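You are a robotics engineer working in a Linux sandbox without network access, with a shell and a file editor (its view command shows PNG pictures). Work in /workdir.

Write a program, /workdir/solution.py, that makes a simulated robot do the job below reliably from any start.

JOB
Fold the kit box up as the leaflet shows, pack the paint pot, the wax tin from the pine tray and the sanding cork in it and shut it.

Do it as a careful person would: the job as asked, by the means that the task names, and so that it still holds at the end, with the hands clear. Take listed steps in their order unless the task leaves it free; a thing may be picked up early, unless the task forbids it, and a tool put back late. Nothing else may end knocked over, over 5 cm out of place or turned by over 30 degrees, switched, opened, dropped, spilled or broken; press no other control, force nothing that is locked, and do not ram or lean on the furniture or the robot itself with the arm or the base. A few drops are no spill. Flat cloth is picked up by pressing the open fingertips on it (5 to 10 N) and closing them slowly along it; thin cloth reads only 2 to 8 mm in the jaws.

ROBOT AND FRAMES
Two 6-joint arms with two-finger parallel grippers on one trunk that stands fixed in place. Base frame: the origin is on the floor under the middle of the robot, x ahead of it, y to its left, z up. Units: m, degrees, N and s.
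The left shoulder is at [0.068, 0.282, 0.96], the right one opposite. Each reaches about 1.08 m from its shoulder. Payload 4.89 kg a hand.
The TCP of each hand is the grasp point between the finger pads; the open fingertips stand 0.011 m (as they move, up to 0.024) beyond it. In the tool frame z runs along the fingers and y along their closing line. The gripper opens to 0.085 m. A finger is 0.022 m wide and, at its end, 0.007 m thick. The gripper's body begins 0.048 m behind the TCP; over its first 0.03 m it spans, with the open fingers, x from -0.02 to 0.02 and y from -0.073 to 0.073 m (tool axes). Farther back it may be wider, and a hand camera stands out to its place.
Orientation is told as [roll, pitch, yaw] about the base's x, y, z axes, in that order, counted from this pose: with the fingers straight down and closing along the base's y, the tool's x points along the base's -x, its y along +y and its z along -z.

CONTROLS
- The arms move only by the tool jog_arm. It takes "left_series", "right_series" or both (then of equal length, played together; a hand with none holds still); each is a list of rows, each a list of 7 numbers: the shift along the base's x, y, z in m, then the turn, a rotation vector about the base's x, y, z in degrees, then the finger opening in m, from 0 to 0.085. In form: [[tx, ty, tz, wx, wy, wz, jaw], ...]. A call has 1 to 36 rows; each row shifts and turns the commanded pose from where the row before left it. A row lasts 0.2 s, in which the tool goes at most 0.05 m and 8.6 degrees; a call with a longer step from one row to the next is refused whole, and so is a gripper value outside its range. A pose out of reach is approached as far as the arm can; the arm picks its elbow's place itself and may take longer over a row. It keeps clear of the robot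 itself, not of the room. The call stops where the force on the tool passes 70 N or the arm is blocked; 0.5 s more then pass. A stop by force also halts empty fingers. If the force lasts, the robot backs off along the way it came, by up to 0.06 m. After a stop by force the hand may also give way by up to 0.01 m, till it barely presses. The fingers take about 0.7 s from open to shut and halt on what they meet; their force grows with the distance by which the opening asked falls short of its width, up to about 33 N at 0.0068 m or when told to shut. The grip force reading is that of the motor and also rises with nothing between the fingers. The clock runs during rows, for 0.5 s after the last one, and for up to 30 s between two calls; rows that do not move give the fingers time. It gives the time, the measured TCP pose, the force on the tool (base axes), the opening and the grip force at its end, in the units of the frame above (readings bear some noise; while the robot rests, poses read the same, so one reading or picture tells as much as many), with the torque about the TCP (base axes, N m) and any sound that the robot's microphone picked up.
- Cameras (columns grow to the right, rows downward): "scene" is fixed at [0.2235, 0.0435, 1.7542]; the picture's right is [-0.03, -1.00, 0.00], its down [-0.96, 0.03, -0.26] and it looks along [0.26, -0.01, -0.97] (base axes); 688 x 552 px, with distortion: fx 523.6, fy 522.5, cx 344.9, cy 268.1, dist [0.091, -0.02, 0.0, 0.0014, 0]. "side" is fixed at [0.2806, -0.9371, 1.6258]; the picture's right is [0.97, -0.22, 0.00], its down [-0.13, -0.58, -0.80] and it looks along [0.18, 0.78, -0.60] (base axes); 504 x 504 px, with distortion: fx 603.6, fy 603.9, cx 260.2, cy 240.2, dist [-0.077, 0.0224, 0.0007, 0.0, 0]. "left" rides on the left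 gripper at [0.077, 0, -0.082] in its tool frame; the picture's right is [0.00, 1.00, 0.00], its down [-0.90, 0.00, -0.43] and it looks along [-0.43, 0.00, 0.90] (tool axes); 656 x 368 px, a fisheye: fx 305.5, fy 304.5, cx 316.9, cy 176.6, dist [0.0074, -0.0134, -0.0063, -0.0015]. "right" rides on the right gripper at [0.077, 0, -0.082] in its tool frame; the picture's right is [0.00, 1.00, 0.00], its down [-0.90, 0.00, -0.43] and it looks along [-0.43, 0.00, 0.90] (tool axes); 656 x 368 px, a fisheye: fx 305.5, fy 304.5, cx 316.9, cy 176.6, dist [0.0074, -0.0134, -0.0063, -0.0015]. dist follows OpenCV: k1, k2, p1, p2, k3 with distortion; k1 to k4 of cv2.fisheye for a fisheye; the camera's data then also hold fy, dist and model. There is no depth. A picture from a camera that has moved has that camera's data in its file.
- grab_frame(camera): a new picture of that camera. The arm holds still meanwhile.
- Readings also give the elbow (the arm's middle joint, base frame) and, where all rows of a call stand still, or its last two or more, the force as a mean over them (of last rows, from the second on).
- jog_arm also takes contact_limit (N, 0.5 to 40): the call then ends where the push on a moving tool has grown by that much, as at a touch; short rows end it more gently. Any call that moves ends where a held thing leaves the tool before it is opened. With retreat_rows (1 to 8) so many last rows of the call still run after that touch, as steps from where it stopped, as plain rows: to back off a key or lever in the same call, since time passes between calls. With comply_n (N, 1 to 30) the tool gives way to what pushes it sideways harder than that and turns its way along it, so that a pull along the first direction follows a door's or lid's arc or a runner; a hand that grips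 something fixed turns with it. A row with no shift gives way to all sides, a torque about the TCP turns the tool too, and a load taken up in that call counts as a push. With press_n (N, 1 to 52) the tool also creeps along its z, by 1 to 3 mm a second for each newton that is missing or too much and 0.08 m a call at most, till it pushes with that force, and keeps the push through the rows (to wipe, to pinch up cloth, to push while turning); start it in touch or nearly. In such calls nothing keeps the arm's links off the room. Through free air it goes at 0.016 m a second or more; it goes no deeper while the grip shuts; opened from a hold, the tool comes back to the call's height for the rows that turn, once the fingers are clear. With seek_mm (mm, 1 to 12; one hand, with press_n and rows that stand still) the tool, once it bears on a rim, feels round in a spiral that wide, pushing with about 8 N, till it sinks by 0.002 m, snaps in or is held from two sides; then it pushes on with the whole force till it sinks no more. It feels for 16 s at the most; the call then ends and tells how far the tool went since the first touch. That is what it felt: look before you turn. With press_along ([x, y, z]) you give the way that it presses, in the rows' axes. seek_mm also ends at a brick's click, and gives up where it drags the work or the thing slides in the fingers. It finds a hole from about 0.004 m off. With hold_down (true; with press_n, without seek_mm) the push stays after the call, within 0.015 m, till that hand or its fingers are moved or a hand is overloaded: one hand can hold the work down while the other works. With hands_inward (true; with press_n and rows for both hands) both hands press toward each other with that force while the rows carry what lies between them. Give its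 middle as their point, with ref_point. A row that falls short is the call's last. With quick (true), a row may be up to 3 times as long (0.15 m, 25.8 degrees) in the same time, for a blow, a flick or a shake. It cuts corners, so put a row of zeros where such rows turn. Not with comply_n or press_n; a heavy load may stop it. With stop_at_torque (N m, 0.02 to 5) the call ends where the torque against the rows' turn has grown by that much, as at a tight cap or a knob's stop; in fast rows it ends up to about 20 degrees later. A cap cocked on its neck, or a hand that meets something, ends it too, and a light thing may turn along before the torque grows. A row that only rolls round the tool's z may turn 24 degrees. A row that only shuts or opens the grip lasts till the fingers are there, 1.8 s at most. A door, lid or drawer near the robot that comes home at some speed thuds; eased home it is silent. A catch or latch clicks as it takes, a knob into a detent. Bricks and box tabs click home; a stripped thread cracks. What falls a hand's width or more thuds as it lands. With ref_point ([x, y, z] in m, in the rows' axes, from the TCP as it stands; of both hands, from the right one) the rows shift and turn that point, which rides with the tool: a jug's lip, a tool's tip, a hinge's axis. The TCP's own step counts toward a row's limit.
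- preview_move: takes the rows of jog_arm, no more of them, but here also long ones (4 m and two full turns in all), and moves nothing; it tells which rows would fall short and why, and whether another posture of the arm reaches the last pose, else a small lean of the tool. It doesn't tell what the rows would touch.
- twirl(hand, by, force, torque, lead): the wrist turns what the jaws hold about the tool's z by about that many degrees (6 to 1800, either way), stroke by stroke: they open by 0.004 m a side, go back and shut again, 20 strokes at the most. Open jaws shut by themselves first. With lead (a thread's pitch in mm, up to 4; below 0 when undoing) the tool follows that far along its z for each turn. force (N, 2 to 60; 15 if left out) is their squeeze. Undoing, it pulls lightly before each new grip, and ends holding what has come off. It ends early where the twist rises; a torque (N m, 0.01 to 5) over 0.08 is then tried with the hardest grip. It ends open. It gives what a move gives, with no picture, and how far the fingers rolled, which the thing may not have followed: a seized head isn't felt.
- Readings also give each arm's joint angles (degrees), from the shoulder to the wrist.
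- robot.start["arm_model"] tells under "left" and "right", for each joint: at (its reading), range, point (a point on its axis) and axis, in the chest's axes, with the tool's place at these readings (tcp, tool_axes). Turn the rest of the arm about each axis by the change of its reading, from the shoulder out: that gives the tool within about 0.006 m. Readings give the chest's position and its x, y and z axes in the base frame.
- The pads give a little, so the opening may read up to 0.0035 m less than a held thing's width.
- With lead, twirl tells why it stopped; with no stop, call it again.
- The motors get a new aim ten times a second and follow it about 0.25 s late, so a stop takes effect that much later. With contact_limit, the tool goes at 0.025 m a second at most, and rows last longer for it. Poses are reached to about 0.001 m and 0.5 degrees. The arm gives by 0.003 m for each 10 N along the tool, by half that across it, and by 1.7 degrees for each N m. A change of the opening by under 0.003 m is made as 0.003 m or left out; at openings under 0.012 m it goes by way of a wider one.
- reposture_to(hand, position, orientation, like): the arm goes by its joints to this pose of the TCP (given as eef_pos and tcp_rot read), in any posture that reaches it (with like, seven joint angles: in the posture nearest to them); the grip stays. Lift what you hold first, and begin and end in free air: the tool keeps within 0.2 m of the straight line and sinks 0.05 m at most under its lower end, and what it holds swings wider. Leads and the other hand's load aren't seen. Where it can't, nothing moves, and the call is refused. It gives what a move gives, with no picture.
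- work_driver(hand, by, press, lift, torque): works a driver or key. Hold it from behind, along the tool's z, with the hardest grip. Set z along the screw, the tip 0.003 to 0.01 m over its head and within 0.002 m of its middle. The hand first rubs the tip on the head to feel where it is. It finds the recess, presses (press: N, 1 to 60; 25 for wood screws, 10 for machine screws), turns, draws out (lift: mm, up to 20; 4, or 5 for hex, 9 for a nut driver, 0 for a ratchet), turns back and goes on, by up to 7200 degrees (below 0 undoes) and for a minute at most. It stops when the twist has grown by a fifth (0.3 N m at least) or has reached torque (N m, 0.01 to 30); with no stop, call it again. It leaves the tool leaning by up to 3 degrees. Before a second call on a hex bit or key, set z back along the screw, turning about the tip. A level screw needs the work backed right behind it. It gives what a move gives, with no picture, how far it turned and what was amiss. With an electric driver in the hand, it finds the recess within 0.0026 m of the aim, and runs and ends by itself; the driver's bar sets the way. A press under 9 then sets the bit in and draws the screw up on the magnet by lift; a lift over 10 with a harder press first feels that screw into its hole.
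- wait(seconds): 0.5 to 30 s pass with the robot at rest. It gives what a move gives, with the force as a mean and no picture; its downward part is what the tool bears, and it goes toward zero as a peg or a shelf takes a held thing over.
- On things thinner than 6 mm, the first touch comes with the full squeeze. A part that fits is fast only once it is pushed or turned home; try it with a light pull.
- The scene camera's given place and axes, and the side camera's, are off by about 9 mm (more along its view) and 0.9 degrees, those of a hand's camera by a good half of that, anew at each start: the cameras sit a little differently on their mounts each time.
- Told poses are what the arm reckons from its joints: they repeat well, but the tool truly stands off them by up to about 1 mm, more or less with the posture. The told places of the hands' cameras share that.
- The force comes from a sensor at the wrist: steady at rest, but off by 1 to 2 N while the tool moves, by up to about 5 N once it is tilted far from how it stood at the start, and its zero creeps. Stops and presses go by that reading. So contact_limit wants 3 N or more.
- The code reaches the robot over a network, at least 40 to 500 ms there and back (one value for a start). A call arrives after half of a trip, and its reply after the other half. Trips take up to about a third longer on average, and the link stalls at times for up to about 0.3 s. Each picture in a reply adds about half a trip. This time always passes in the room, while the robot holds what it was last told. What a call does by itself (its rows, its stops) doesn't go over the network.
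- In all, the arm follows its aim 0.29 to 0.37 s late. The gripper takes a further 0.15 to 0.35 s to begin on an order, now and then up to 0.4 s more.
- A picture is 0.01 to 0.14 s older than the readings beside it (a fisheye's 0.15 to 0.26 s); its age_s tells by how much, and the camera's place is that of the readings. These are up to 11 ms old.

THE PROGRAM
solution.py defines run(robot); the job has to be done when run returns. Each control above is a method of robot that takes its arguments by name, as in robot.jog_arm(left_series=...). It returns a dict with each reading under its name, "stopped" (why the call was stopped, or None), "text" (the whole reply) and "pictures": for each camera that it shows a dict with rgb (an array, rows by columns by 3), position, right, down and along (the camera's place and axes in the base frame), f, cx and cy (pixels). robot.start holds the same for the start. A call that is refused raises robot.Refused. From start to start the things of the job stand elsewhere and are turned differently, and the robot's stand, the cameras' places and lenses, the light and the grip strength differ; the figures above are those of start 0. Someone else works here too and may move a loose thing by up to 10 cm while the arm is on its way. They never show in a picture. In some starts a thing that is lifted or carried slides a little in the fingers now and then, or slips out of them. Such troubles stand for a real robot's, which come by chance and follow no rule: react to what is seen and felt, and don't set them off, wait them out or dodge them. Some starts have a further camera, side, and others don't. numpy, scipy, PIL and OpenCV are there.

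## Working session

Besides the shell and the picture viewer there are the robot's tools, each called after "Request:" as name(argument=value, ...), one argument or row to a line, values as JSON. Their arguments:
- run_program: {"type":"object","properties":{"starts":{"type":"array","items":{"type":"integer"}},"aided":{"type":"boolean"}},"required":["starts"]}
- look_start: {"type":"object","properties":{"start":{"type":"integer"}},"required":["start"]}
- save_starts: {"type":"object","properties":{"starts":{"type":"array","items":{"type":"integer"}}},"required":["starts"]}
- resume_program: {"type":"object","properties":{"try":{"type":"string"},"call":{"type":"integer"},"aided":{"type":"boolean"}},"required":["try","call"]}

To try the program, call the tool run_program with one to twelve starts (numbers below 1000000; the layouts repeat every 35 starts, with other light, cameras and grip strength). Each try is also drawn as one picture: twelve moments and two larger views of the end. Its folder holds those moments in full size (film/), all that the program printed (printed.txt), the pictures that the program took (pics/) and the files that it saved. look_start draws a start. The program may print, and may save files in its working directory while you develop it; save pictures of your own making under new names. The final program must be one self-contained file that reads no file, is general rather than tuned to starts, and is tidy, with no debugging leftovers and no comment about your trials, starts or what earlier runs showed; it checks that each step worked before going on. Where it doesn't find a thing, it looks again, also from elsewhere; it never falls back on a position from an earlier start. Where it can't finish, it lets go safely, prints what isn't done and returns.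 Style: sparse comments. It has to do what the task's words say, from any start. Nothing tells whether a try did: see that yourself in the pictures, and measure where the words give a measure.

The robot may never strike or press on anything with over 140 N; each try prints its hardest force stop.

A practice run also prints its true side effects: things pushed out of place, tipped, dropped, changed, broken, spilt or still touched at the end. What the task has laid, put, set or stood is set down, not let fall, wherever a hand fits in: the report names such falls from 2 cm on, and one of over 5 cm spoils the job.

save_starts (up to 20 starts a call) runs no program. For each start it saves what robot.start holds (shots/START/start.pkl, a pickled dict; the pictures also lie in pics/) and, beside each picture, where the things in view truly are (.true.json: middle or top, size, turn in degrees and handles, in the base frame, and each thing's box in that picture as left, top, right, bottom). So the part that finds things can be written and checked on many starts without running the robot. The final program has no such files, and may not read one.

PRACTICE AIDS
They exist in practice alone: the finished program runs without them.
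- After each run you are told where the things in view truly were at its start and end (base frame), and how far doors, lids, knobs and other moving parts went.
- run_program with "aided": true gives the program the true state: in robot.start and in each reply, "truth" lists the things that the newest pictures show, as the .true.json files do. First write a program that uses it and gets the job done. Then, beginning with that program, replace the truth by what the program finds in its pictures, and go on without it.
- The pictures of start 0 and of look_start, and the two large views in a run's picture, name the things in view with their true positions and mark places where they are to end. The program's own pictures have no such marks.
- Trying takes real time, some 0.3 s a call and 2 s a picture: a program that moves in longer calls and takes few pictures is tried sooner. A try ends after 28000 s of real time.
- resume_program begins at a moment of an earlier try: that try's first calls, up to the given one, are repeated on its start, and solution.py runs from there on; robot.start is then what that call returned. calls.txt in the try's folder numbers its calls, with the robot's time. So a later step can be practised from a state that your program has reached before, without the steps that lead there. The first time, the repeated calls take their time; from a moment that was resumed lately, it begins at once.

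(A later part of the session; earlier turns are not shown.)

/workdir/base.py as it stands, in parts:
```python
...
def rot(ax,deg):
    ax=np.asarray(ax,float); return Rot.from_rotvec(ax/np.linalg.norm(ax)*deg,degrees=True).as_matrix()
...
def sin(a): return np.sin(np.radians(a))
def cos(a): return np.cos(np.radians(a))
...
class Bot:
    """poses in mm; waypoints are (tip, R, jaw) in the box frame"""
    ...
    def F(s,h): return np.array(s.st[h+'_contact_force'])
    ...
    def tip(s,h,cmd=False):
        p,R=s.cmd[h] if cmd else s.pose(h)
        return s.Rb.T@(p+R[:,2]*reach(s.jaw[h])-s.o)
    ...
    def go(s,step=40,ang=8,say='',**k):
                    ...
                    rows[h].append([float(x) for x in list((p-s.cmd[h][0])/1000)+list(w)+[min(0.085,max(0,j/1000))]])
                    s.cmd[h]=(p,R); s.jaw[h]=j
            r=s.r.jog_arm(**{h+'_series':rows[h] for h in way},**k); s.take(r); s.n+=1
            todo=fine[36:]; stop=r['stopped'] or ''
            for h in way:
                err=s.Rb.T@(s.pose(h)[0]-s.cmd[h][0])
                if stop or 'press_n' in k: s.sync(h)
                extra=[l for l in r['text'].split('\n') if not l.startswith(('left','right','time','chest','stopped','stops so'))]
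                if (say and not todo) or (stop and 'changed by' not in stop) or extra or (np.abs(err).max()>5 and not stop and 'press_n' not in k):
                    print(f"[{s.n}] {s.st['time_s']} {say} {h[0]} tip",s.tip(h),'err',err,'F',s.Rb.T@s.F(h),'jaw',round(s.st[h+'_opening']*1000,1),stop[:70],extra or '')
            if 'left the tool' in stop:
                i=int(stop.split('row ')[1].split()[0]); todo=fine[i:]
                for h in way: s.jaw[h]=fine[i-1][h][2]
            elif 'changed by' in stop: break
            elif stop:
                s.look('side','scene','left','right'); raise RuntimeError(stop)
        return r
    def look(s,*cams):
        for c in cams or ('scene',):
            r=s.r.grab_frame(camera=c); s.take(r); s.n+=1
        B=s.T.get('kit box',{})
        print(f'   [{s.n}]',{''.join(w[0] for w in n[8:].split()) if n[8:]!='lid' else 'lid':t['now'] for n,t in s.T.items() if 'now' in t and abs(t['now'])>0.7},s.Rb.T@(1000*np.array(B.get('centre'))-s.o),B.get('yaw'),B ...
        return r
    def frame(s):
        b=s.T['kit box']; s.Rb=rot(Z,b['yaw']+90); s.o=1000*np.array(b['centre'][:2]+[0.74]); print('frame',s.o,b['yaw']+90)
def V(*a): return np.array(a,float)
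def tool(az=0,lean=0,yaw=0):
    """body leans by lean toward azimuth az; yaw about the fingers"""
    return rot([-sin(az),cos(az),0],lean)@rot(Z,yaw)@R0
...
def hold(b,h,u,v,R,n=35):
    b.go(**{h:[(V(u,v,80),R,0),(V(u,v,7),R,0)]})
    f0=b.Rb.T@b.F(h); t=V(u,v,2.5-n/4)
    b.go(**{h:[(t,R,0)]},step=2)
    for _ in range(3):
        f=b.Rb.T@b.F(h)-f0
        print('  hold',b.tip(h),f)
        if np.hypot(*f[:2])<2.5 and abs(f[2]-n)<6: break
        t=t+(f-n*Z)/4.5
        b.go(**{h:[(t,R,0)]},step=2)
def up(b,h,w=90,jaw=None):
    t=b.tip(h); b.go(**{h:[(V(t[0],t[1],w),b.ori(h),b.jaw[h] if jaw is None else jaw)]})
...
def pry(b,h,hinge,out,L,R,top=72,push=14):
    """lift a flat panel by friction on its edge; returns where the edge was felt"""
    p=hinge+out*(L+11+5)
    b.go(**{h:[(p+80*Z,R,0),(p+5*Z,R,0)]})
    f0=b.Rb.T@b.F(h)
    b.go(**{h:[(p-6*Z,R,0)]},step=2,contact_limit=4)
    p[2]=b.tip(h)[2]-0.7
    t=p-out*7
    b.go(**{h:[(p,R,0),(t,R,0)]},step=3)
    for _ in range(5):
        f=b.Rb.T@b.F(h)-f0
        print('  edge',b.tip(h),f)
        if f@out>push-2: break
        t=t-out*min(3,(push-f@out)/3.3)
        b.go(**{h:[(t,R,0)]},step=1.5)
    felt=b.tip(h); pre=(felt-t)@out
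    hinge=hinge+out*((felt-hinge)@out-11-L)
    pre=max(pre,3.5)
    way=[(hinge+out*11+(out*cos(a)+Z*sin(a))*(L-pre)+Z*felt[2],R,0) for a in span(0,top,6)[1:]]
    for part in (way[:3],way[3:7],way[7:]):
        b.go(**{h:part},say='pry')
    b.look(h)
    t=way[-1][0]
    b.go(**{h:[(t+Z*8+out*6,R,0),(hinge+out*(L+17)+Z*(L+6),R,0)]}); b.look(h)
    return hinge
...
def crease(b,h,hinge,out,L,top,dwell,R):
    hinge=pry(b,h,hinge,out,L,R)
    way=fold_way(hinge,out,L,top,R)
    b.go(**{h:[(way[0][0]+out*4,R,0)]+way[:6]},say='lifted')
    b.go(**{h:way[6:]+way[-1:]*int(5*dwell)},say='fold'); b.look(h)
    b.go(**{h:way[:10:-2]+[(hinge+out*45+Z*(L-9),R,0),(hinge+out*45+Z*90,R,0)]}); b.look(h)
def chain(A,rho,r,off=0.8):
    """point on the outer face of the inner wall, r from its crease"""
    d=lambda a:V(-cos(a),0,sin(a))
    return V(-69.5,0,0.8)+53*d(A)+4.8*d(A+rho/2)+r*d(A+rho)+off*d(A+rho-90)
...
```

Request:
resume_program(
  try="012_start29",
  call=121,
  aided=true,
)

```text
start 29: the program ran to its end; ended at 276 s after 23 calls; force stops 0; side effects: none; picture: runs/014_start29/film.png
truly, at the start (base frame, m): kit box middle [0.446, 0.186, 0.741], turned -90.0 degrees; paint pot middle [0.308, -0.203, 0.756], turned -24.0 degrees; kit box inside top [0.447, 0.186, 0.742], turned -90.0 degrees; wax tin middle [0.339, -0.134, 0.754], turned -24.0 degrees; sanding cork middle [0.371, -0.063, 0.754], turned -24.0 degrees; kit box left lid wing middle [0.638, 0.286, 0.741], turned to 0.0 degrees (shut 90.0, open 0.0); kit box lid middle [0.635, 0.186, 0.741], turned to 0.0 degrees (shut 90.0, open 0.0); kit box left back ear middle [0.542, 0.296, 0.741], turned to 0.0 degrees (shut 90.0, open 0.0); kit box back wall middle [0.542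, 0.186, 0.741], turned to -0.0 degrees (shut 90.0, open 0.0); kit box lid flap middle [0.723, 0.186, 0.741], turned to 0.0 degrees (shut 90.0, open 0.0); kit box right lid wing middle [0.638, 0.085, 0.741], turned to 0.0 degrees (shut 90.0, open 0.0); kit box right back ear middle [0.541, 0.076, 0.741], turned to 0.0 degrees (shut 90.0, open 0.0); kit box left side middle [0.446, 0.296, 0.741], turned to -0.0 degrees (shut 90.0, open 0.0); pine tray middle [0.34, -0.132, 0.746], turned -24.0 degrees; yellow t-shirt middle [0.889, 0.306, 0.775], its own corners (two of the hem, then the upper outer ends) [[0.913, 0.246, 0.741], [0.866, 0.297, 0.741], [0.9, 0.412, 0.741], [0.928, 0.33, 0.741]], the middle of its top edge [0.91, 0.322, 0.817], 17% lying open; kit box right side middle [0.446, 0.076, 0.741], turned to -0.0 degrees (shut 90.0, open 0.0)
truly, at the end (base frame, m): kit box middle [0.454, 0.19, 0.741], turned -89.0 degrees; paint pot middle [0.308, -0.203, 0.756], turned -24.0 degrees; kit box inside top [0.456, 0.19, 0.742], turned -89.0 degrees; wax tin middle [0.339, -0.134, 0.754], turned -24.0 degrees; sanding cork middle [0.371, -0.063, 0.754], turned -24.0 degrees; kit box right side middle [0.456, 0.104, 0.768], turned to 85.7 degrees (shut 90.0, open 0.0); kit box right front ear middle [0.387, 0.132, 0.769], turned to 88.5 degrees (shut 90.0, open 0.0); kit box inner wall middle [0.375, 0.188, 0.799], turned to 73.7 degrees (shut 90.0, open 0.0); kit box right back ear middle [0.523, 0.133, 0.769], turned to 90.0 degrees (shut 90.0, open 0.0); kit box wall top middle [0.351, 0.188, 0.785], turned to 29.0 degrees (shut 90.0, open 0.0); kit box front wall middle [0.368, 0.188, 0.762], turned to 51.5 degrees (shut 90.0, open 0.0); kit box left front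 ear middle [0.385, 0.245, 0.769], turned to 87.2 degrees (shut 90.0, open 0.0); kit box left back ear middle [0.521, 0.248, 0.769], turned to 89.8 degrees (shut 90.0, open 0.0); kit box back wall middle [0.551, 0.191, 0.741], turned to -0.0 degrees (shut 90.0, open 0.0); kit box left side middle [0.453, 0.275, 0.768], turned to 86.0 degrees (shut 90.0, open 0.0); kit box left lid wing middle [0.645, 0.293, 0.741], turned to 0.0 degrees (shut 90.0, open 0.0)
truly, parts that move: kit box left lid wing turns from 90 (shut) to 0 (open) degrees: 0 at the start, 0 to 0 on the way, 0 at the end; kit box lid turns from 90 (shut) to 0 (open) degrees: 0 at the start, 0 to 0 on the way, -0 at the end; kit box left back ear turns from 90 (shut) to 0 (open) degrees: 0 at the start, 0 to 89.8 on the way, 89.8 at the end; kit box back wall turns from 90 (shut) to 0 (open) degrees: -0 at the start, -0 to -0 on the way, -0 at the end; kit box lid flap turns from 90 (shut) to 0 (open) degrees: 0 at the start, 0 to 0 on the way, 0 at the end; kit box right lid wing turns from 90 (shut) to 0 (open) degrees: 0 at the start, 0 to 0 on the way, 0 at the end; kit box right back ear turns from 90 (shut) to 0 (open) degrees: 0 at the start, 0 to 90 on the way, 90 at the end; kit box left side turns from 90 (shut) to 0 (open) degrees: -0 at the start, -0 to 88.2 on the way, 86 at the end
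w': 90.3, 'lbe': 89.8, 'ls': 88.0, 'rs': 88.0, 'rbe': 90.0, 'lfe': 89.9} [9. 3. 1.] -89.0 0
[5] 257.2 roll5 r tip [-57.7 -29.9  22. ] err [ 0.4  0.  -0. ] F [-0.4  0.2 -0.5] jaw 6.5  
   [6] {'iw': 125.9, 'wt': 53.6, 'rfe': 90.0, 'fw': 90.5, 'lbe': 89.8, 'ls': 88.1, 'rs': 88.1, 'rbe': 90.0, 'lfe': 90.0} [9. 3. 1.] -89.0 0
[7] 259.0 down r tip [-57.6 -29.9  22. ] err [0.5 0.  3. ] F [-2.9 -3.3  5.7] jaw 6.5  
   [8] {'iw': 125.2, 'wt': 54.3, 'rfe': 90.0, 'fw': 90.5, 'lbe': 89.8, 'ls': 88.2, 'rs': 88.2, 'rbe': 90.0, 'lfe': 90.0} [9. 3. 1.] -89.0 0
13.1
[9] 260.7 down r tip [-57.6 -30.   21.9] err [0.5 0.  5.9] F [-4.3 -5.  12.6] jaw 6.5  
   [10] {'iw': 124.7, 'wt': 54.8, 'rfe': 90.0, 'fw': 90.5, 'lbe': 89.8, 'ls': 88.2, 'rs': 88.2, 'rbe': 90.0, 'lfe': 90.0} [9. 3. 1.] -89.0 0
13.0
[11] 262.4 down r tip [-57.8 -29.6  20.8] err [0.2 0.3 7.8] F [-2.6 -3.4 16.5] jaw 6.5  
   [12] {'iw': 124.2, 'wt': 55.3, 'rfe': 90.0, 'fw': 90.4, 'lbe': 89.8, 'ls': 88.2, 'rs': 88.2, 'rbe': 90.0, 'lfe': 90.0} [9. 3. 1.] -89.0 0
13.2
[13] 264.2 down r tip [-57.5 -29.1  18.5] err [0.5 0.8 8.5] F [-2.8 -3.2 16.7] jaw 6.5  
   [14] {'iw': 124.1, 'wt': 55.5, 'rfe': 90.0, 'fw': 90.4, 'lbe': 89.8, 'ls': 88.2, 'rs': 88.2, 'rbe': 90.0, 'lfe': 90.0} [9. 3. 1.] -89.0 0
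13.7
time_s: 264.2
left_eef_pos: [0.4849, 0.2121, 0.7652]
left_tcp_rot: [14.5, -4.9, -155.5]
left_contact_force: [-0.7, 0.5, 38.3]
left_still pressing with: 40
left_ft_torque: [-0.05, -0.41, -0.01]
left_opening: 0.0
left_gripper_force: 35.0
left_joint angles: [1.4, 22.5, 0.0, 133.5, 158.0, 74.9, -153.2]
left_elbow: [0.2221, 0.409, 1.353]
right_eef_pos: [0.3884, 0.1568, 0.7826]
right_tcp_rot: [-0.3, -0.2, 90.4]
right_contact_force: [-2.8, -3.2, 16.7]
right_ft_torque: [-0.09, 0.1, 0.13]
right_opening: 0.0065
right_gripper_force: 13.7
right_joint angles: [48.7, 38.4, 0.0, 94.9, 133.7, 90.0, -41.7]
right_elbow: [0.229, -0.217, 1.2929]
right joints allow a turn about the tool's z of: [210.0, -130.0]
chest position: [-0.0007, -0.0004, 0.96]
chest axes: [[1.0, 0.0, 0.0009], [0.0, 1.0, 0.0004], [-0.0009, -0.0004, 1.0]]
   [16] {'iw': 117.3, 'wt': 46.5, 'rfe': 89.6, 'fw': 89.6, 'lbe': 89.8, 'ls': 88.2, 'rs': 88.2, 'rbe': 90.0, 'lfe': 89.6} [9. 3. 1.] -89.0 0
   [18] {'iw': 73.7, 'wt': 29.0, 'rfe': 88.5, 'fw': 51.6, 'lbe': 89.8, 'ls': 86.0, 'rs': 85.7, 'rbe': 90.0, 'lfe': 87.2} [9. 3. 1.] -89.0 0
   [23] {'iw': 73.7, 'wt': 29.0, 'rfe': 88.5, 'fw': 51.5, 'lbe': 89.8, 'ls': 86.0, 'rs': 85.7, 'rbe': 90.0, 'lfe': 87.2} [8. 4. 1.] -89.0 0
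```

```bash
cd /workdir && sed -n 120,150p runs/014_start29/calls.txt | cut -c1-100; cat > e.py <<'E'
def run(robot):
    b=Bot(robot); b.o=V(446,186,740); h='right'; du=8.69; v=-30*Y
    def grip(inner,lean,jaw,c):
        R=tool(180,lean,90); y=rot(-Y,lean)@X
        return (inner-y*(jaw/2+c)+v+X*du,R,jaw)
    def both(rho,r):
        p=chain(89,rho,r); lean=np.interp(rho,[100,150],[10,0])
        return grip(p,lean,max(0,(p[0]+71)/cos(lean)),0)
    b.go(**{h:[both(rho,36) for rho in (140,150,160,168)]},step=5)
    p,R,j=both(176,33)
    p=V(-66.8+du,-30,22)
    b.go(**{h:[(p,R,8)]*4},step=5,say='roll4'); b.look(h)
    up(b,'left',90)
    RL=tool(90,20,-90)
    t=V(-66.8+du,40,53)
    b.go(left=[(V(20,50,100),tool(90,20,-120),0),(t+Z*30,RL,0),(t+Z*12,RL,0)],say='over'); b.look('left')
    for d in (0,3,6,9,12):
        r=b.go(left=[(t-Z*d,RL,0)],step=2,say='down'); b.look(h)
        if b.F('left')[2]>45: break
    b.go(left=[(t+Z*30,RL,0)]); b.look(h)
    b.go(**{h:[(p,R,30)]*3}); b.look(h)
    b.go(**{h:[(p+Z*80,R,30)]}); b.look(h)
    b.go(left=[(V(100,150,200),tool(yaw=-80),0)],right=[(V(-30,-120,120),tool(yaw=90),85)])
    b.look('scene','side','right')
E
cat base.py e.py > solution.py; python3 -c "import solution"
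```

```text
120 246.8 s grab_frame
121 251.0 s jog_arm
122 253.0 s jog_arm
123 253.2 s grab_frame
124 255.0 s jog_arm
125 255.3 s grab_frame
126 257.2 s jog_arm
127 257.4 s grab_frame
128 259.0 s jog_arm
129 259.2 s grab_frame
130 260.7 s jog_arm
131 260.9 s grab_frame
132 262.4 s jog_arm
133 262.6 s grab_frame
134 264.2 s jog_arm
135 264.4 s grab_frame
136 267.4 s jog_arm
137 267.6 s grab_frame
138 268.9 s jog_arm
139 269.2 s grab_frame
140 270.9 s jog_arm
141 274.6 s jog_arm
142 274.8 s grab_frame
143 275.1 s grab_frame
144 275.4 s grab_frame
```

Request:
resume_program(
  try="012_start29",
  call=121,
  aided=true,
)

```text
start 29: the program ran to its end; ended at 275 s after 24 calls; force stops 0; side effects: none; picture: runs/015_start29/film.png
truly, at the start (base frame, m): kit box middle [0.446, 0.186, 0.741], turned -90.0 degrees; paint pot middle [0.308, -0.203, 0.756], turned -24.0 degrees; kit box inside top [0.447, 0.186, 0.742], turned -90.0 degrees; wax tin middle [0.339, -0.134, 0.754], turned -24.0 degrees; sanding cork middle [0.371, -0.063, 0.754], turned -24.0 degrees; kit box left lid wing middle [0.638, 0.286, 0.741], turned to 0.0 degrees (shut 90.0, open 0.0); kit box lid middle [0.635, 0.186, 0.741], turned to 0.0 degrees (shut 90.0, open 0.0); kit box left back ear middle [0.542, 0.296, 0.741], turned to 0.0 degrees (shut 90.0, open 0.0); kit box back wall middle [0.542, 0.186, 0.741], turned to -0.0 degrees (shut 90.0, open 0.0); kit box lid flap middle [0.723, 0.186, 0.741], turned to 0.0 degrees (shut 90.0, open 0.0); kit box right lid wing middle [0.638, 0.085, 0.741], turned to 0.0 degrees (shut 90.0, open 0.0); kit box right back ear middle [0.541, 0.076, 0.741], turned to 0.0 degrees (shut 90.0, open 0.0); kit box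 left side middle [0.446, 0.296, 0.741], turned to -0.0 degrees (shut 90.0, open 0.0); pine tray middle [0.34, -0.132, 0.746], turned -24.0 degrees; yellow t-shirt middle [0.889, 0.306, 0.775], its own corners (two of the hem, then the upper outer ends) [[0.913, 0.246, 0.741], [0.866, 0.297, 0.741], [0.9, 0.412, 0.741], [0.928, 0.33, 0.741]], the middle of its top edge [0.91, 0.322, 0.817], 17% lying open; kit box right side middle [0.446, 0.076, 0.741], turned to -0.0 degrees (shut 90.0, open 0.0)
truly, at the end (base frame, m): kit box middle [0.451, 0.187, 0.741], turned -90.0 degrees; paint pot middle [0.308, -0.203, 0.756], turned -24.0 degrees; kit box inside top [0.453, 0.187, 0.742], turned -90.0 degrees; wax tin middle [0.339, -0.134, 0.754], turned -24.0 degrees; sanding cork middle [0.371, -0.063, 0.754], turned -24.0 degrees; kit box right side middle [0.452, 0.102, 0.768], turned to 85.7 degrees (shut 90.0, open 0.0); kit box right front ear middle [0.384, 0.131, 0.769], turned to 88.3 degrees (shut 90.0, open 0.0); kit box inner wall middle [0.374, 0.187, 0.795], turned to 73.3 degrees (shut 90.0, open 0.0); kit box right back ear middle [0.519, 0.131, 0.769], turned to 89.6 degrees (shut 90.0, open 0.0); kit box wall top middle [0.349, 0.187, 0.785], turned to 38.6 degrees (shut 90.0, open 0.0); kit box front wall middle [0.365, 0.187, 0.762], turned to 51.7 degrees (shut 90.0, open 0.0); kit box left front ear middle [0.383, 0.243, 0.769], turned to 87.2 degrees (shut 90.0, open 0.0); kit box left back ear middle [0.519, 0.245, 0.769], turned to 89.4 degrees (shut 90.0, open 0.0); kit box back wall middle [0.548, 0.188, 0.741], turned to 0.1 degrees (shut 90.0, open 0.0); kit box left side middle [0.451, 0.273, 0.768], turned to 86.1 degrees (shut 90.0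, open 0.0); kit box left lid wing middle [0.643, 0.289, 0.741], turned to 0.0 degrees (shut 90.0, open 0.0)
truly, parts that move: kit box left lid wing turns from 90 (shut) to 0 (open) degrees: 0 at the start, 0 to 0 on the way, 0 at the end; kit box lid turns from 90 (shut) to 0 (open) degrees: 0 at the start, -0.2 to 0 on the way, -0.2 at the end; kit box left back ear turns from 90 (shut) to 0 (open) degrees: 0 at the start, 0 to 89.8 on the way, 89.4 at the end; kit box back wall turns from 90 (shut) to 0 (open) degrees: -0 at the start, -0 to 0.1 on the way, 0.1 at the end; kit box lid flap turns from 90 (shut) to 0 (open) degrees: 0 at the start, 0 to 0 on the way, 0 at the end; kit box right lid wing turns from 90 (shut) to 0 (open) degrees: 0 at the start, 0 to 0 on the way, 0 at the end; kit box right back ear turns from 90 (shut) to 0 (open) degrees: 0 at the start, 0 to 90 on the way, 89.6 at the end; kit box left side turns from 90 (shut) to 0 (open) degrees: -0 at the start, -0 to 88.8 on the way, 86.1 at the end
[1] 253.0  r tip [-52.4 -29.6  26. ] err [2.7 0.3 6.5] F [ 4.1 -1.9 12. ] jaw 18.0  
[2] 254.8 roll4 r tip [-57.4 -30.3  22.6] err [ 0.7 -0.3  0.6] F [2.1 0.1 1. ] jaw 7.9 stopped in row 4 (right hand): the held thing left the tool; the comma 
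   [3] {'iw': 123.2, 'wt': 53.5, 'rfe': 89.9, 'fw': 90.3, 'lbe': 89.8, 'ls': 88.1, 'rs': 88.1, 'rbe': 90.0, 'lfe': 89.9} [9. 3. 1.] -89.0 0
[5] 259.4 over l tip [-58.   39.1  64.5] err [ 0.2 -0.8 -0.5] F [0.1 0.3 0. ] jaw 0.0  
   [6] {'iw': 124.4, 'wt': 51.1, 'rfe': 89.9, 'fw': 90.3, 'lbe': 89.8, 'ls': 88.2, 'rs': 88.2, 'rbe': 90.0, 'lfe': 89.9} [9. 2. 1.] -90.0 0
[7] 261.7 down l tip [-56.7  39.4  58.7] err [ 1.3 -0.5  5.7] F [-0.2 -1.5 18.6] jaw 0.0  
   [8] {'iw': 103.6, 'wt': 73.9, 'rfe': 89.6, 'fw': 89.9, 'lbe': 89.8, 'ls': 88.8, 'rs': 88.8, 'rbe': 90.0, 'lfe': 89.6} [9. 2. 1.] -90.0 0
[9] 263.2 down l tip [-56.5  39.4  58.6] err [ 1.5 -0.5  8.6] F [-1.6 -1.9 27.1] jaw 0.0  
   [10] {'iw': 103.8, 'wt': 73.7, 'rfe': 89.8, 'fw': 90.1, 'lbe': 89.8, 'ls': 88.8, 'rs': 88.8, 'rbe': 90.0, 'lfe': 89.8} [9. 2. 1.] -90.0 0
[11] 264.8 down l tip [-56.2  39.4  58.5] err [ 1.8 -0.5 11.5] F [-3.6 -2.2 36.6] jaw 0.0  
   [12] {'iw': 104.3, 'wt': 73.2, 'rfe': 90.3, 'fw': 90.5, 'lbe': 89.8, 'ls': 88.8, 'rs': 88.8, 'rbe': 90.0, 'lfe': 90.2} [9. 2. 1.] -90.0 0
[13] 266.3 down l tip [-55.8  39.2  58.2] err [ 2.2 -0.6 14.2] F [-5.7 -2.5 45.7] jaw 0.0  
   [14] {'iw': 104.3, 'wt': 73.1, 'rfe': 90.3, 'fw': 90.5, 'lbe': 89.8, 'ls': 88.8, 'rs': 88.8, 'rbe': 90.0, 'lfe': 90.3} [9. 2. 1.] -90.0 0
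   [16] {'iw': 108.5, 'wt': 68.5, 'rfe': 89.6, 'fw': 89.7, 'lbe': 89.8, 'ls': 88.7, 'rs': 88.7, 'rbe': 90.0, 'lfe': 89.6} [9. 2. 1.] -90.0 0
   [18] {'iw': 94.1, 'wt': 51.7, 'rfe': 89.5, 'fw': 87.8, 'lbe': 89.7, 'ls': 88.5, 'rs': 88.5, 'rbe': 89.9, 'lfe': 89.5} [-1.  2.  1.] -90.0 0
   [20] {'iw': 73.3, 'wt': 38.6, 'rfe': 88.3, 'fw': 51.7, 'lbe': 89.4, 'ls': 86.1, 'rs': 85.7, 'rbe': 89.6, 'lfe': 87.2} [5. 1. 1.] -90.0 0
   [24] {'iw': 73.3, 'wt': 38.6, 'rfe': 88.3, 'fw': 51.7, 'lbe': 89.4, 'ls': 86.1, 'rs': 85.7, 'rbe': 89.6, 'lfe': 87.2} [5. 1. 1.] -90.0 0
```

```bash
cd /workdir && cut -c1-330 runs/015_start29/printed.txt | head -30
```

```text
[1] 253.0  r tip [-52.4 -29.6  26. ] err [2.7 0.3 6.5] F [ 4.1 -1.9 12. ] jaw 18.0  
[2] 254.8 roll4 r tip [-57.4 -30.3  22.6] err [ 0.7 -0.3  0.6] F [2.1 0.1 1. ] jaw 7.9 stopped in row 4 (right hand): the held thing left the tool; the comma 
   [3] {'iw': 123.2, 'wt': 53.5, 'rfe': 89.9, 'fw': 90.3, 'lbe': 89.8, 'ls': 88.1, 'rs': 88.1, 'rbe': 90.0, 'lfe': 89.9} [9. 3. 1.] -89.0 0
[5] 259.4 over l tip [-58.   39.1  64.5] err [ 0.2 -0.8 -0.5] F [0.1 0.3 0. ] jaw 0.0  
   [6] {'iw': 124.4, 'wt': 51.1, 'rfe': 89.9, 'fw': 90.3, 'lbe': 89.8, 'ls': 88.2, 'rs': 88.2, 'rbe': 90.0, 'lfe': 89.9} [9. 2. 1.] -90.0 0
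[7] 261.7 down l tip [-56.7  39.4  58.7] err [ 1.3 -0.5  5.7] F [-0.2 -1.5 18.6] jaw 0.0  
   [8] {'iw': 103.6, 'wt': 73.9, 'rfe': 89.6, 'fw': 89.9, 'lbe': 89.8, 'ls': 88.8, 'rs': 88.8, 'rbe': 90.0, 'lfe': 89.6} [9. 2. 1.] -90.0 0
[9] 263.2 down l tip [-56.5  39.4  58.6] err [ 1.5 -0.5  8.6] F [-1.6 -1.9 27.1] jaw 0.0  
   [10] {'iw': 103.8, 'wt': 73.7, 'rfe': 89.8, 'fw': 90.1, 'lbe': 89.8, 'ls': 88.8, 'rs': 88.8, 'rbe': 90.0, 'lfe': 89.8} [9. 2. 1.] -90.0 0
[11] 264.8 down l tip [-56.2  39.4  58.5] err [ 1.8 -0.5 11.5] F [-3.6 -2.2 36.6] jaw 0.0  
   [12] {'iw': 104.3, 'wt': 73.2, 'rfe': 90.3, 'fw': 90.5, 'lbe': 89.8, 'ls': 88.8, 'rs': 88.8, 'rbe': 90.0, 'lfe': 90.2} [9. 2. 1.] -90.0 0
[13] 266.3 down l tip [-55.8  39.2  58.2] err [ 2.2 -0.6 14.2] F [-5.7 -2.5 45.7] jaw 0.0  
   [14] {'iw': 104.3, 'wt': 73.1, 'rfe': 90.3, 'fw': 90.5, 'lbe': 89.8, 'ls': 88.8, 'rs': 88.8, 'rbe': 90.0, 'lfe': 90.3} [9. 2. 1.] -90.0 0
   [16] {'iw': 108.5, 'wt': 68.5, 'rfe': 89.6, 'fw': 89.7, 'lbe': 89.8, 'ls': 88.7, 'rs': 88.7, 'rbe': 90.0, 'lfe': 89.6} [9. 2. 1.] -90.0 0
   [18] {'iw': 94.1, 'wt': 51.7, 'rfe': 89.5, 'fw': 87.8, 'lbe': 89.7, 'ls': 88.5, 'rs': 88.5, 'rbe': 89.9, 'lfe': 89.5} [-1.  2.  1.] -90.0 0
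   [20] {'iw': 73.3, 'wt': 38.6, 'rfe': 88.3, 'fw': 51.7, 'lbe': 89.4, 'ls': 86.1, 'rs': 85.7, 'rbe': 89.6, 'lfe': 87.2} [5. 1. 1.] -90.0 0
   [24] {'iw': 73.3, 'wt': 38.6, 'rfe': 88.3, 'fw': 51.7, 'lbe': 89.4, 'ls': 86.1, 'rs': 85.7, 'rbe': 89.6, 'lfe': 87.2} [5. 1. 1.] -90.0 0
```

```bash
cd /workdir && cat > e.py <<'E'
def run(robot):
    b=Bot(robot); b.o=V(446,186,740); h='right'; du=8.69
    R=tool(yaw=90); p=V(-66.8+du,-30,22); RL=tool(90,20,-90)
    t=V(-66.8+du,40,53)
    for j in (5,0):
        b.go(**{h:[(p,R,j)]*4},step=5,say='pinch'); b.look(h)
    b.go(left=[(t-Z*5,RL,0)],step=2,say='down'); b.look(h)
    b.go(**{h:[(p-Z*10,R,0)]*4},step=2,say='lower'); b.look(h)
    p=p-Z*10
    b.go(**{h:[(p,R,15)]*3}); b.look(h)
    b.go(left=[(t+Z*30,RL,0)]); b.look(h)
    b.go(**{h:[(p+Z*80,R,15)]}); b.look(h)
    b.go(left=[(V(100,150,200),tool(yaw=-80),0)],right=[(V(-30,-120,120),tool(yaw=90),85)])
    b.look('scene','side','right')
E
cat base.py e.py > solution.py; python3 -c "import solution"
```

```text
(no output)
```

Request:
resume_program(
  try="015_start29",
  call=128,
  aided=true,
)

```text
start 29: the program ran to its end; ended at 279 s after 18 calls; force stops 0; side effects: none; picture: runs/016_start29/film.png
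truly, at the start (base frame, m): kit box middle [0.446, 0.186, 0.741], turned -90.0 degrees; paint pot middle [0.308, -0.203, 0.756], turned -24.0 degrees; kit box inside top [0.447, 0.186, 0.742], turned -90.0 degrees; wax tin middle [0.339, -0.134, 0.754], turned -24.0 degrees; sanding cork middle [0.371, -0.063, 0.754], turned -24.0 degrees; kit box left lid wing middle [0.638, 0.286, 0.741], turned to 0.0 degrees (shut 90.0, open 0.0); kit box lid middle [0.635, 0.186, 0.741], turned to 0.0 degrees (shut 90.0, open 0.0); kit box left back ear middle [0.542, 0.296, 0.741], turned to 0.0 degrees (shut 90.0, open 0.0); kit box back wall middle [0.542, 0.186, 0.741], turned to -0.0 degrees (shut 90.0, open 0.0); kit box lid flap middle [0.723, 0.186, 0.741], turned to 0.0 degrees (shut 90.0, open 0.0); kit box right lid wing middle [0.638, 0.085, 0.741], turned to 0.0 degrees (shut 90.0, open 0.0); kit box right back ear middle [0.541, 0.076, 0.741], turned to 0.0 degrees (shut 90.0, open 0.0); kit box left side middle [0.446, 0.296, 0.741], turned to -0.0 degrees (shut 90.0, open 0.0); pine tray middle [0.34, -0.132, 0.746], turned -24.0 degrees; yellow t-shirt middle [0.889, 0.306, 0.775], its own corners (two of the hem, then the upper outer ends) [[0.913, 0.246, 0.741], [0.866, 0.297, 0.741], [0.9, 0.412, 0.741], [0.928, 0.33, 0.741]], the middle of its top edge [0.91, 0.322, 0.817], 17% lying open; kit box right side middle [0.446, 0.076, 0.741], turned to -0.0 degrees (shut 90.0, open 0.0)
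truly, at the end (base frame, m): kit box middle [0.453, 0.19, 0.741], turned -90.0 degrees; paint pot middle [0.308, -0.203, 0.756], turned -24.0 degrees; kit box inside top [0.454, 0.19, 0.742], turned -90.0 degrees; wax tin middle [0.339, -0.134, 0.754], turned -24.0 degrees; sanding cork middle [0.371, -0.063, 0.754], turned -24.0 degrees; kit box right side middle [0.454, 0.106, 0.768], turned to 89.3 degrees (shut 90.0, open 0.0); kit box right front ear middle [0.386, 0.135, 0.768], turned to 89.6 degrees (shut 90.0, open 0.0); kit box wall top middle [0.386, 0.189, 0.794], turned to 90.2 degrees (shut 90.0, open 0.0); kit box right back ear middle [0.521, 0.135, 0.768], turned to 89.9 degrees (shut 90.0, open 0.0); kit box inner wall middle [0.389, 0.189, 0.768], turned to 89.0 degrees (shut 90.0, open 0.0); kit box front wall middle [0.383, 0.189, 0.768], turned to 89.5 degrees (shut 90.0, open 0.0); kit box left front ear middle [0.385, 0.244, 0.768], turned to 89.6 degrees (shut 90.0, open 0.0); kit box left back ear middle [0.52, 0.246, 0.768], turned to 89.7 degrees (shut 90.0, open 0.0); kit box back wall middle [0.549, 0.191, 0.741], turned to -0.1 degrees (shut 90.0, open 0.0); kit box left side middle [0.453, 0.274, 0.768], turned to 89.3 degrees (shut 90.0, open 0.0); pine tray middle [0.34, -0.132, 0.746], turned -24.0 degrees
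truly, parts that move: kit box left lid wing turns from 90 (shut) to 0 (open) degrees: 0 at the start, 0 to 0 on the way, 0 at the end; kit box lid turns from 90 (shut) to 0 (open) degrees: 0 at the start, 0 to 0.2 on the way, 0 at the end; kit box left back ear turns from 90 (shut) to 0 (open) degrees: 0 at the start, 0 to 89.8 on the way, 89.7 at the end; kit box back wall turns from 90 (shut) to 0 (open) degrees: -0 at the start, -0.3 to -0 on the way, -0.1 at the end; kit box lid flap turns from 90 (shut) to 0 (open) degrees: 0 at the start, 0 to 0 on the way, 0 at the end; kit box right lid wing turns from 90 (shut) to 0 (open) degrees: 0 at the start, 0 to 0 on the way, 0 at the end; kit box right back ear turns from 90 (shut) to 0 (open) degrees: 0 at the start, 0 to 90 on the way, 89.9 at the end; kit box left side turns from 90 (shut) to 0 (open) degrees: -0 at the start, -0 to 89.3 on the way, 89.3 at the end
[1] 263.3 pinch r tip [-57.9 -30.1  22.1] err [ 0.2 -0.2  0.1] F [-0.9  0.9 -0.1] jaw 6.5  
   [2] {'rfe': 89.6, 'wt': 76.2, 'iw': 104.2, 'fw': 90.0, 'lfe': 89.6, 'rs': 88.8, 'ls': 88.8, 'rbe': 89.9, 'lbe': 89.8} [9. 2. 1.] -90.0 0
[3] 265.7 pinch r tip [-58.  -29.8  22.4] err [0.1 0.1 0.4] F [-0.7 -1.4 -0.7] jaw 6.5  
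   [4] {'rfe': 89.6, 'wt': 78.4, 'iw': 102.0, 'fw': 89.9, 'lfe': 89.6, 'rs': 88.9, 'ls': 88.9, 'rbe': 89.9, 'lbe': 89.8} [9. 3. 1.] -90.0 0
[5] 267.5 down l tip [-56.3  39.7  58.2] err [ 1.7 -0.3 10.2] F [ 0.6 -7.4 31.7] jaw 0.0  
   [6] {'rfe': 89.6, 'wt': 79.4, 'iw': 101.0, 'fw': 89.9, 'lfe': 89.6, 'rs': 88.9, 'ls': 88.9, 'rbe': 89.9, 'lbe': 89.8} [9. 3. 1.] -90.0 0
[7] 270.2 lower r tip [-57.9 -29.3  22.1] err [ 0.2  0.5 10.1] F [-4.4 -2.  20.9] jaw 6.5  
   [8] {'rfe': 89.6, 'wt': 82.6, 'iw': 97.9, 'fw': 89.9, 'lfe': 89.6, 'rs': 89.0, 'ls': 89.0, 'rbe': 89.9, 'lbe': 89.8} [9. 3. 1.] -90.0 0
[9] 272.8  r tip [-57.7 -30.5  11.8] err [ 0.3 -0.6 -0.2] F [-0.2  0.   0. ] jaw 15.1  ['heard: click, click']
   [10] {'rfe': 89.6, 'wt': 91.6, 'iw': 88.9, 'fw': 89.6, 'lfe': 89.6, 'rs': 89.3, 'ls': 89.3, 'rbe': 89.9, 'lbe': 89.7} [9. 3. 1.] -90.0 0
   [12] {'rfe': 89.6, 'wt': 90.2, 'iw': 89.0, 'fw': 89.5, 'lfe': 89.6, 'rs': 89.3, 'ls': 89.3, 'rbe': 89.9, 'lbe': 89.7} [7. 4. 1.] -90.0 0
   [14] {'rfe': 89.6, 'wt': 90.2, 'iw': 89.0, 'fw': 89.5, 'lfe': 89.6, 'rs': 89.3, 'ls': 89.3, 'rbe': 89.9, 'lbe': 89.7} [7. 4. 1.] -90.0 0
   [18] {'rfe': 89.6, 'wt': 90.2, 'iw': 89.0, 'fw': 89.5, 'lfe': 89.6, 'rs': 89.3, 'ls': 89.3, 'rbe': 89.9, 'lbe': 89.7} [7. 4. 1.] -90.0 0
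```

```bash
cd /workdir
cat > e.py <<'E'
def lidpt(A,rho,r,off=0.8):
    d=lambda a:V(cos(a),0,sin(a))
    return V(69.5,0,0.8)+53.1*d(A)+r*d(A+rho)+off*d(A+rho-90)
def run(robot):
    b=Bot(robot); b.frame(); print(list(robot.start))
    R=tool(yaw=90); p=V(-67.1,0,20)
    b.go(right=[(p+70*Z,R,30),(p,R,30),(p,R,3)],left=[(V(100,200,150),tool(yaw=-60),0)])
    b.go(right=[(p,R,3)]*3+[(p-70*X,R,3)],step=15)
    p=p-70*X
    b.go(right=[(p,R,30)]*3+[(p+80*Z,R,30)]); b.look('right'); b.frame()
    b.go(right=[(V(150,-150,130),tool(),0)],left=[(V(150,100,130),tool(yaw=-90),0)])
    hold(b,'left',165,40,tool(90,18,-90))
    crease(b,'right',V(254.7,-15,0),X,45.3,163,7,tool())
    b.go(right=[(V(205,-150,110),tool(yaw=90),0)])
    up(b,'left',60)
    hold(b,'left',195,35,tool(90,15,-90))
    crease(b,'right',V(205,-80,0),-Y,46,152,7,tool(yaw=90))
    up(b,'left',110)
    b.go(left=[(V(205,150,110),tool(yaw=-90),0)],right=[(V(195,-45,110),tool(-90,15,90),0)])
    hold(b,'right',195,-35,tool(-90,15,90))
    crease(b,'left',V(205,80,0),Y,46,152,7,tool(yaw=-90))
    up(b,'right',110)
    b.go(left=[(V(200,150,150),tool(),0)],right=[(V(0,-120,150),tool(yaw=90),30)])
    b.look('scene','side','left','right')
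E
python3 - <<'E'
s=open('/workdir/base.py').read()
s=s.replace("b.go(**{h:[(p+80*Z,R,0),(p+5*Z,R,0)]})\n    f0","b.go(**{h:[(p+90*Z,R,0),(p+5*Z,R,0)]})\n    f0")
s=s.replace("        print('  edge',b.tip(h),f)\n        if f@out>push-2: break","        if f@out>push-2: break").replace("felt=b.tip(h); pre=(felt-t)@out\n","felt=b.tip(h); pre=(felt-t)@out; print('  edge',felt,f,pre)\n")
s=s.replace("""    for part in (way[:3],way[3:7],way[7:]):
        b.go(**{h:part},say='pry')
    b.look(h)
""","""    b.go(**{h:way},say='pry')
""")
s=s.replace("        print('  hold',b.tip(h),f)\n","").replace("        t=t+(f-n*Z)/4.5\n        b.go(**{h:[(t,R,0)]},step=2)\n","        t=t+(f-n*Z)/V(4.5,4.5,3.3)\n        b.go(**{h:[(t,R,0)]},step=2)\n    print('  hold',_,b.tip(h),f)\n")
s=s.replace("np.abs(err).max()>5 and","np.abs(err).max()>5 and np.linalg.norm(s.F(h))<5 and")
s=s.replace("b.go(**{h:[(way[0][0]+out*4,R,0)]+way[:6]},say='lifted')\n    b.go(**{h:way[6:]+","b.go(**{h:[(way[0][0]+out*4,R,0)]+way+")
open('/workdir/base.py','w').write(s)
E
cat base.py e.py > solution.py; python3 -c "import solution"
```

```text
(no output)
```

Request:
resume_program(
  try="016_start29",
  call=146,
  aided=true,
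)

```text
start 29: the program ran to its end; ended at 426 s after 76 calls; force stops 0; side effects: none; picture: runs/017_start29/film.png
truly, at the start (base frame, m): kit box middle [0.446, 0.186, 0.741], turned -90.0 degrees; paint pot middle [0.308, -0.203, 0.756], turned -24.0 degrees; kit box inside top [0.447, 0.186, 0.742], turned -90.0 degrees; wax tin middle [0.339, -0.134, 0.754], turned -24.0 degrees; sanding cork middle [0.371, -0.063, 0.754], turned -24.0 degrees; kit box left lid wing middle [0.638, 0.286, 0.741], turned to 0.0 degrees (shut 90.0, open 0.0); kit box lid middle [0.635, 0.186, 0.741], turned to 0.0 degrees (shut 90.0, open 0.0); kit box left back ear middle [0.542, 0.296, 0.741], turned to 0.0 degrees (shut 90.0, open 0.0); kit box back wall middle [0.542, 0.186, 0.741], turned to -0.0 degrees (shut 90.0, open 0.0); kit box lid flap middle [0.723, 0.186, 0.741], turned to 0.0 degrees (shut 90.0, open 0.0); kit box right lid wing middle [0.638, 0.085, 0.741], turned to 0.0 degrees (shut 90.0, open 0.0); kit box right back ear middle [0.541, 0.076, 0.741], turned to 0.0 degrees (shut 90.0, open 0.0); kit box left side middle [0.446, 0.296, 0.741], turned to -0.0 degrees (shut 90.0, open 0.0); pine tray middle [0.34, -0.132, 0.746], turned -24.0 degrees; yellow t-shirt middle [0.889, 0.306, 0.775], its own corners (two of the hem, then the upper outer ends) [[0.913, 0.246, 0.741], [0.866, 0.297, 0.741], [0.9, 0.412, 0.741], [0.928, 0.33, 0.741]], the middle of its top edge [0.91, 0.322, 0.817], 17% lying open; kit box right side middle [0.446, 0.076, 0.741], turned to -0.0 degrees (shut 90.0, open 0.0)
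truly, at the end (base frame, m): kit box middle [0.368, 0.217, 0.741], turned -93.0 degrees; paint pot middle [0.308, -0.203, 0.756], turned -24.0 degrees; kit box inside top [0.369, 0.217, 0.742], turned -93.0 degrees; wax tin middle [0.339, -0.134, 0.754], turned -24.0 degrees; sanding cork middle [0.371, -0.063, 0.754], turned -24.0 degrees; kit box right side middle [0.363, 0.134, 0.768], turned to 89.3 degrees (shut 90.0, open 0.0); kit box left lid wing middle [0.566, 0.307, 0.741], turned to 0.0 degrees (shut 90.0, open 0.0); kit box right back ear middle [0.432, 0.158, 0.768], turned to 89.8 degrees (shut 90.0, open 0.0); kit box wall top middle [0.301, 0.221, 0.794], turned to 88.5 degrees (shut 90.0, open 0.0); kit box left back ear middle [0.439, 0.269, 0.768], turned to 89.6 degrees (shut 90.0, open 0.0); kit box lid middle [0.557, 0.207, 0.741], turned to 0.0 degrees (shut 90.0, open 0.0); kit box inner wall middle [0.304, 0.221, 0.768], turned to 90.7 degrees (shut 90.0, open 0.0); kit box front wall middle [0.298, 0.221, 0.768], turned to 89.5 degrees (shut 90.0, open 0.0); kit box lid flap middle [0.645, 0.202, 0.741], turned to 1.1 degrees (shut 90.0, open 0.0); kit box back wall middle [0.464, 0.212, 0.741], turned to -0.0 degrees (shut 90.0, open 0.0); kit box right lid wing middle [0.554, 0.106, 0.741], turned to 1.4 degrees (shut 90.0, open 0.0)
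truly, parts that move: kit box left lid wing turns from 90 (shut) to 0 (open) degrees: 0 at the start, 0 to 0.3 on the way, 0 at the end; kit box lid turns from 90 (shut) to 0 (open) degrees: 0 at the start, 0 to 0.2 on the way, 0 at the end; kit box left back ear turns from 90 (shut) to 0 (open) degrees: 0 at the start, 0 to 89.8 on the way, 89.6 at the end; kit box back wall turns from 90 (shut) to 0 (open) degrees: -0 at the start, -0.3 to 0.3 on the way, -0 at the end; kit box lid flap turns from 90 (shut) to 0 (open) degrees: 0 at the start, 0 to 1.1 on the way, 1.1 at the end; kit box right lid wing turns from 90 (shut) to 0 (open) degrees: 0 at the start, 0 to 1.4 on the way, 1.4 at the end; kit box right back ear turns from 90 (shut) to 0 (open) degrees: 0 at the start, 0 to 90 on the way, 89.8 at the end; kit box left side turns from 90 (shut) to 0 (open) degrees: -0 at the start, -0 to 89.3 on the way, 89.3 at the end
 'wt': 88.6, 'rbe': 89.8, 'iw': 90.6, 'fw': 89.5, 'lfe': 89.6, 'lbe': 89.6, 'ls': 89.3, 'lf': 1.1} [-15.  19.   1.] -95.0 0
[21] 328.8 fold r tip [219.6 -14.9  11.6] err [-0.1  0.1  0.6] F [-0.3 -0.1  0.7] jaw 0.0  
   [22] {'rs': 89.3, 'wt': 88.6, 'rbe': 89.8, 'iw': 90.6, 'fw': 89.5, 'lfe': 89.6, 'lbe': 89.6, 'ls': 89.3, 'lf': 1.1} [-15.  19.   1.] -95.0 0
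   [24] {'rs': 89.3, 'wt': 88.6, 'rbe': 89.8, 'iw': 90.6, 'fw': 89.5, 'lfe': 89.6, 'lbe': 89.6, 'ls': 89.3, 'lf': 1.1} [-15.  19.   1.] -95.0 0
[26] 336.6  l tip [167.3  40.6  72.2] err [ 1.8  0.4 12.2] F [-0.5  0.2 -0.7] jaw 0.0  
  hold 2 [194.8  34.5   3.8] [-2.6  0.2 34.3]
  edge [ 205.  -122.4    0.1] [ 0.6 -4.9  2.6] 2.1250919519712284
[40] 359.8 pry r tip [204.4 -89.2  41.7] err [-0.6  0.4  1.2] F [-0.3 -0.1 -0.1] jaw 0.0  
   [42] {'rs': 89.3, 'wt': 88.6, 'rbe': 89.8, 'iw': 90.7, 'fw': 89.5, 'lfe': 89.6, 'lbe': 89.6, 'ls': 89.3, 'rlw': 1.4, 'lf': 1.1} [-15.  28.   1.] -93.0 0
[44] 374.2 fold r tip [204.9 -47.1  16.7] err [-0.1  0.6 -0.3] F [-0.3 -0.6  0.1] jaw 0.0  
   [45] {'rs': 89.3, 'wt': 88.6, 'rbe': 89.8, 'iw': 90.7, 'fw': 89.5, 'lfe': 89.6, 'lbe': 89.6, 'ls': 89.3, 'rlw': 1.4, 'lf': 1.1} [-15.  28.   1.] -93.0 0
   [47] {'rs': 89.3, 'wt': 88.6, 'rbe': 89.8, 'iw': 90.7, 'fw': 89.5, 'lfe': 89.6, 'lbe': 89.6, 'ls': 89.3, 'rlw': 1.4, 'lf': 1.1} [-15.  28.   1.] -93.0 0
[48] 379.1  l tip [198.3  35.4 124. ] err [ 3.   0.3 14. ] F [-0.4  0.2 -0.8] jaw 0.0  
  hold 2 [194.9 -34.8   4. ] [-3.3 -1.8 31.9]
  edge [205.4 120.5   1.8] [-0.3  2.8  2.6] 0.49978081611635616
[63] 402.3 pry l tip [205.   87.4  41.6] err [ 0.  -0.2 -0.6] F [-0.1  0.6 -0.3] jaw 0.0  
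   [65] {'rs': 89.3, 'wt': 88.5, 'rbe': 89.8, 'iw': 90.7, 'fw': 89.5, 'lfe': 89.6, 'lbe': 89.6, 'ls': 89.3, 'rlw': 1.4, 'lf': 1.1, 'rfe': 89.6} [-15.  28.   1.] -93.0 0
[67] 416.8 fold l tip [205.   45.7  15.9] err [ 0.  -0.  -1.1] F [-0.3  0.6  0.2] jaw 0.0  
   [68] {'rs': 89.3, 'wt': 88.5, 'rbe': 89.8, 'iw': 90.7, 'fw': 89.5, 'lfe': 89.6, 'lbe': 89.6, 'ls': 89.3, 'rlw': 1.4, 'lf': 1.1, 'rfe': 89.6} [-15.  28.   1.] -93.0 0
   [70] {'rs': 89.3, 'wt': 88.5, 'rbe': 89.8, 'iw': 90.7, 'fw': 89.5, 'lfe': 89.6, 'lbe': 89.6, 'ls': 89.3, 'rlw': 1.4, 'lf': 1.1, 'rfe': 89.6} [-15.  28.   1.] -93.0 0
[71] 421.4  r tip [198.  -32.9 126.2] err [ 2.7  2.  16.2] F [-0.5 -0.2 -0.3] jaw 0.0  
   [76] {'rs': 89.3, 'wt': 88.5, 'rbe': 89.8, 'iw': 90.7, 'fw': 89.5, 'lfe': 89.6, 'lbe': 89.6, 'ls': 89.3, 'rlw': 1.4, 'lf': 1.1, 'rfe': 89.6} [-15.  28.   1.] -93.0 0
```

```bash
cd /workdir && cut -c1-600 runs/017_start29/printed.txt | head -4; cut -c1-230 runs/017_start29/printed.txt | sed -n 5,20p
```

```text
frame [453. 190. 740.] 0.0
['stopped', 'text', 'time_s', 'left_eef_pos', 'left_tcp_rot', 'left_contact_force', 'left_ft_torque', 'left_opening', 'left_gripper_force', 'left_joint angles', 'left_elbow', 'right_eef_pos', 'right_tcp_rot', 'right_contact_force', 'right_ft_torque', 'right_opening', 'right_gripper_force', 'right_joint angles', 'right_elbow', 'chest position', 'chest axes', 'taken', 'truth', 'pictures', 'arm_model']
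   [4] {'rs': 89.3, 'wt': 88.6, 'rbe': 89.8, 'iw': 90.6, 'fw': 89.5, 'lfe': 89.6, 'lbe': 89.7, 'ls': 89.3} [-70.  -1.   1.] -90.0 0
frame [383. 189. 740.] 0.0
  hold 1 [164.9  39.7   4.3] [-2.3 -0.2 33.1]
  edge [295.6 -15.5  -0.1] [ 4.1 -1.5 -0.3] 1.217545616157281
[17] 314.0 pry r tip [262.9 -14.3  39.9] err [-0.4  0.7  0.2] F [-0.2  0.2  0.2] jaw 0.0  
   [19] {'rs': 89.3, 'wt': 88.6, 'rbe': 89.8, 'iw': 90.6, 'fw': 89.5, 'lfe': 89.6, 'lbe': 89.6, 'ls': 89.3, 'lf': 1.1} [-15.  19.   1.] -95.0 0
[21] 328.8 fold r tip [219.6 -14.9  11.6] err [-0.1  0.1  0.6] F [-0.3 -0.1  0.7] jaw 0.0  
   [22] {'rs': 89.3, 'wt': 88.6, 'rbe': 89.8, 'iw': 90.6, 'fw': 89.5, 'lfe': 89.6, 'lbe': 89.6, 'ls': 89.3, 'lf': 1.1} [-15.  19.   1.] -95.0 0
   [24] {'rs': 89.3, 'wt': 88.6, 'rbe': 89.8, 'iw': 90.6, 'fw': 89.5, 'lfe': 89.6, 'lbe': 89.6, 'ls': 89.3, 'lf': 1.1} [-15.  19.   1.] -95.0 0
[26] 336.6  l tip [167.3  40.6  72.2] err [ 1.8  0.4 12.2] F [-0.5  0.2 -0.7] jaw 0.0  
  hold 2 [194.8  34.5   3.8] [-2.6  0.2 34.3]
  edge [ 205.  -122.4    0.1] [ 0.6 -4.9  2.6] 2.1250919519712284
[40] 359.8 pry r tip [204.4 -89.2  41.7] err [-0.6  0.4  1.2] F [-0.3 -0.1 -0.1] jaw 0.0  
   [42] {'rs': 89.3, 'wt': 88.6, 'rbe': 89.8, 'iw': 90.7, 'fw': 89.5, 'lfe': 89.6, 'lbe': 89.6, 'ls': 89.3, 'rlw': 1.4, 'lf': 1.1} [-15.  28.   1.] -93.0 0
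[44] 374.2 fold r tip [204.9 -47.1  16.7] err [-0.1  0.6 -0.3] F [-0.3 -0.6  0.1] jaw 0.0  
   [45] {'rs': 89.3, 'wt': 88.6, 'rbe': 89.8, 'iw': 90.7, 'fw': 89.5, 'lfe': 89.6, 'lbe': 89.6, 'ls': 89.3, 'rlw': 1.4, 'lf': 1.1} [-15.  28.   1.] -93.0 0
   [47] {'rs': 89.3, 'wt': 88.6, 'rbe': 89.8, 'iw': 90.7, 'fw': 89.5, 'lfe': 89.6, 'lbe': 89.6, 'ls': 89.3, 'rlw': 1.4, 'lf': 1.1} [-15.  28.   1.] -93.0 0
[48] 379.1  l tip [198.3  35.4 124. ] err [ 3.   0.3 14. ] F [-0.4  0.2 -0.8] jaw 0.0  
```

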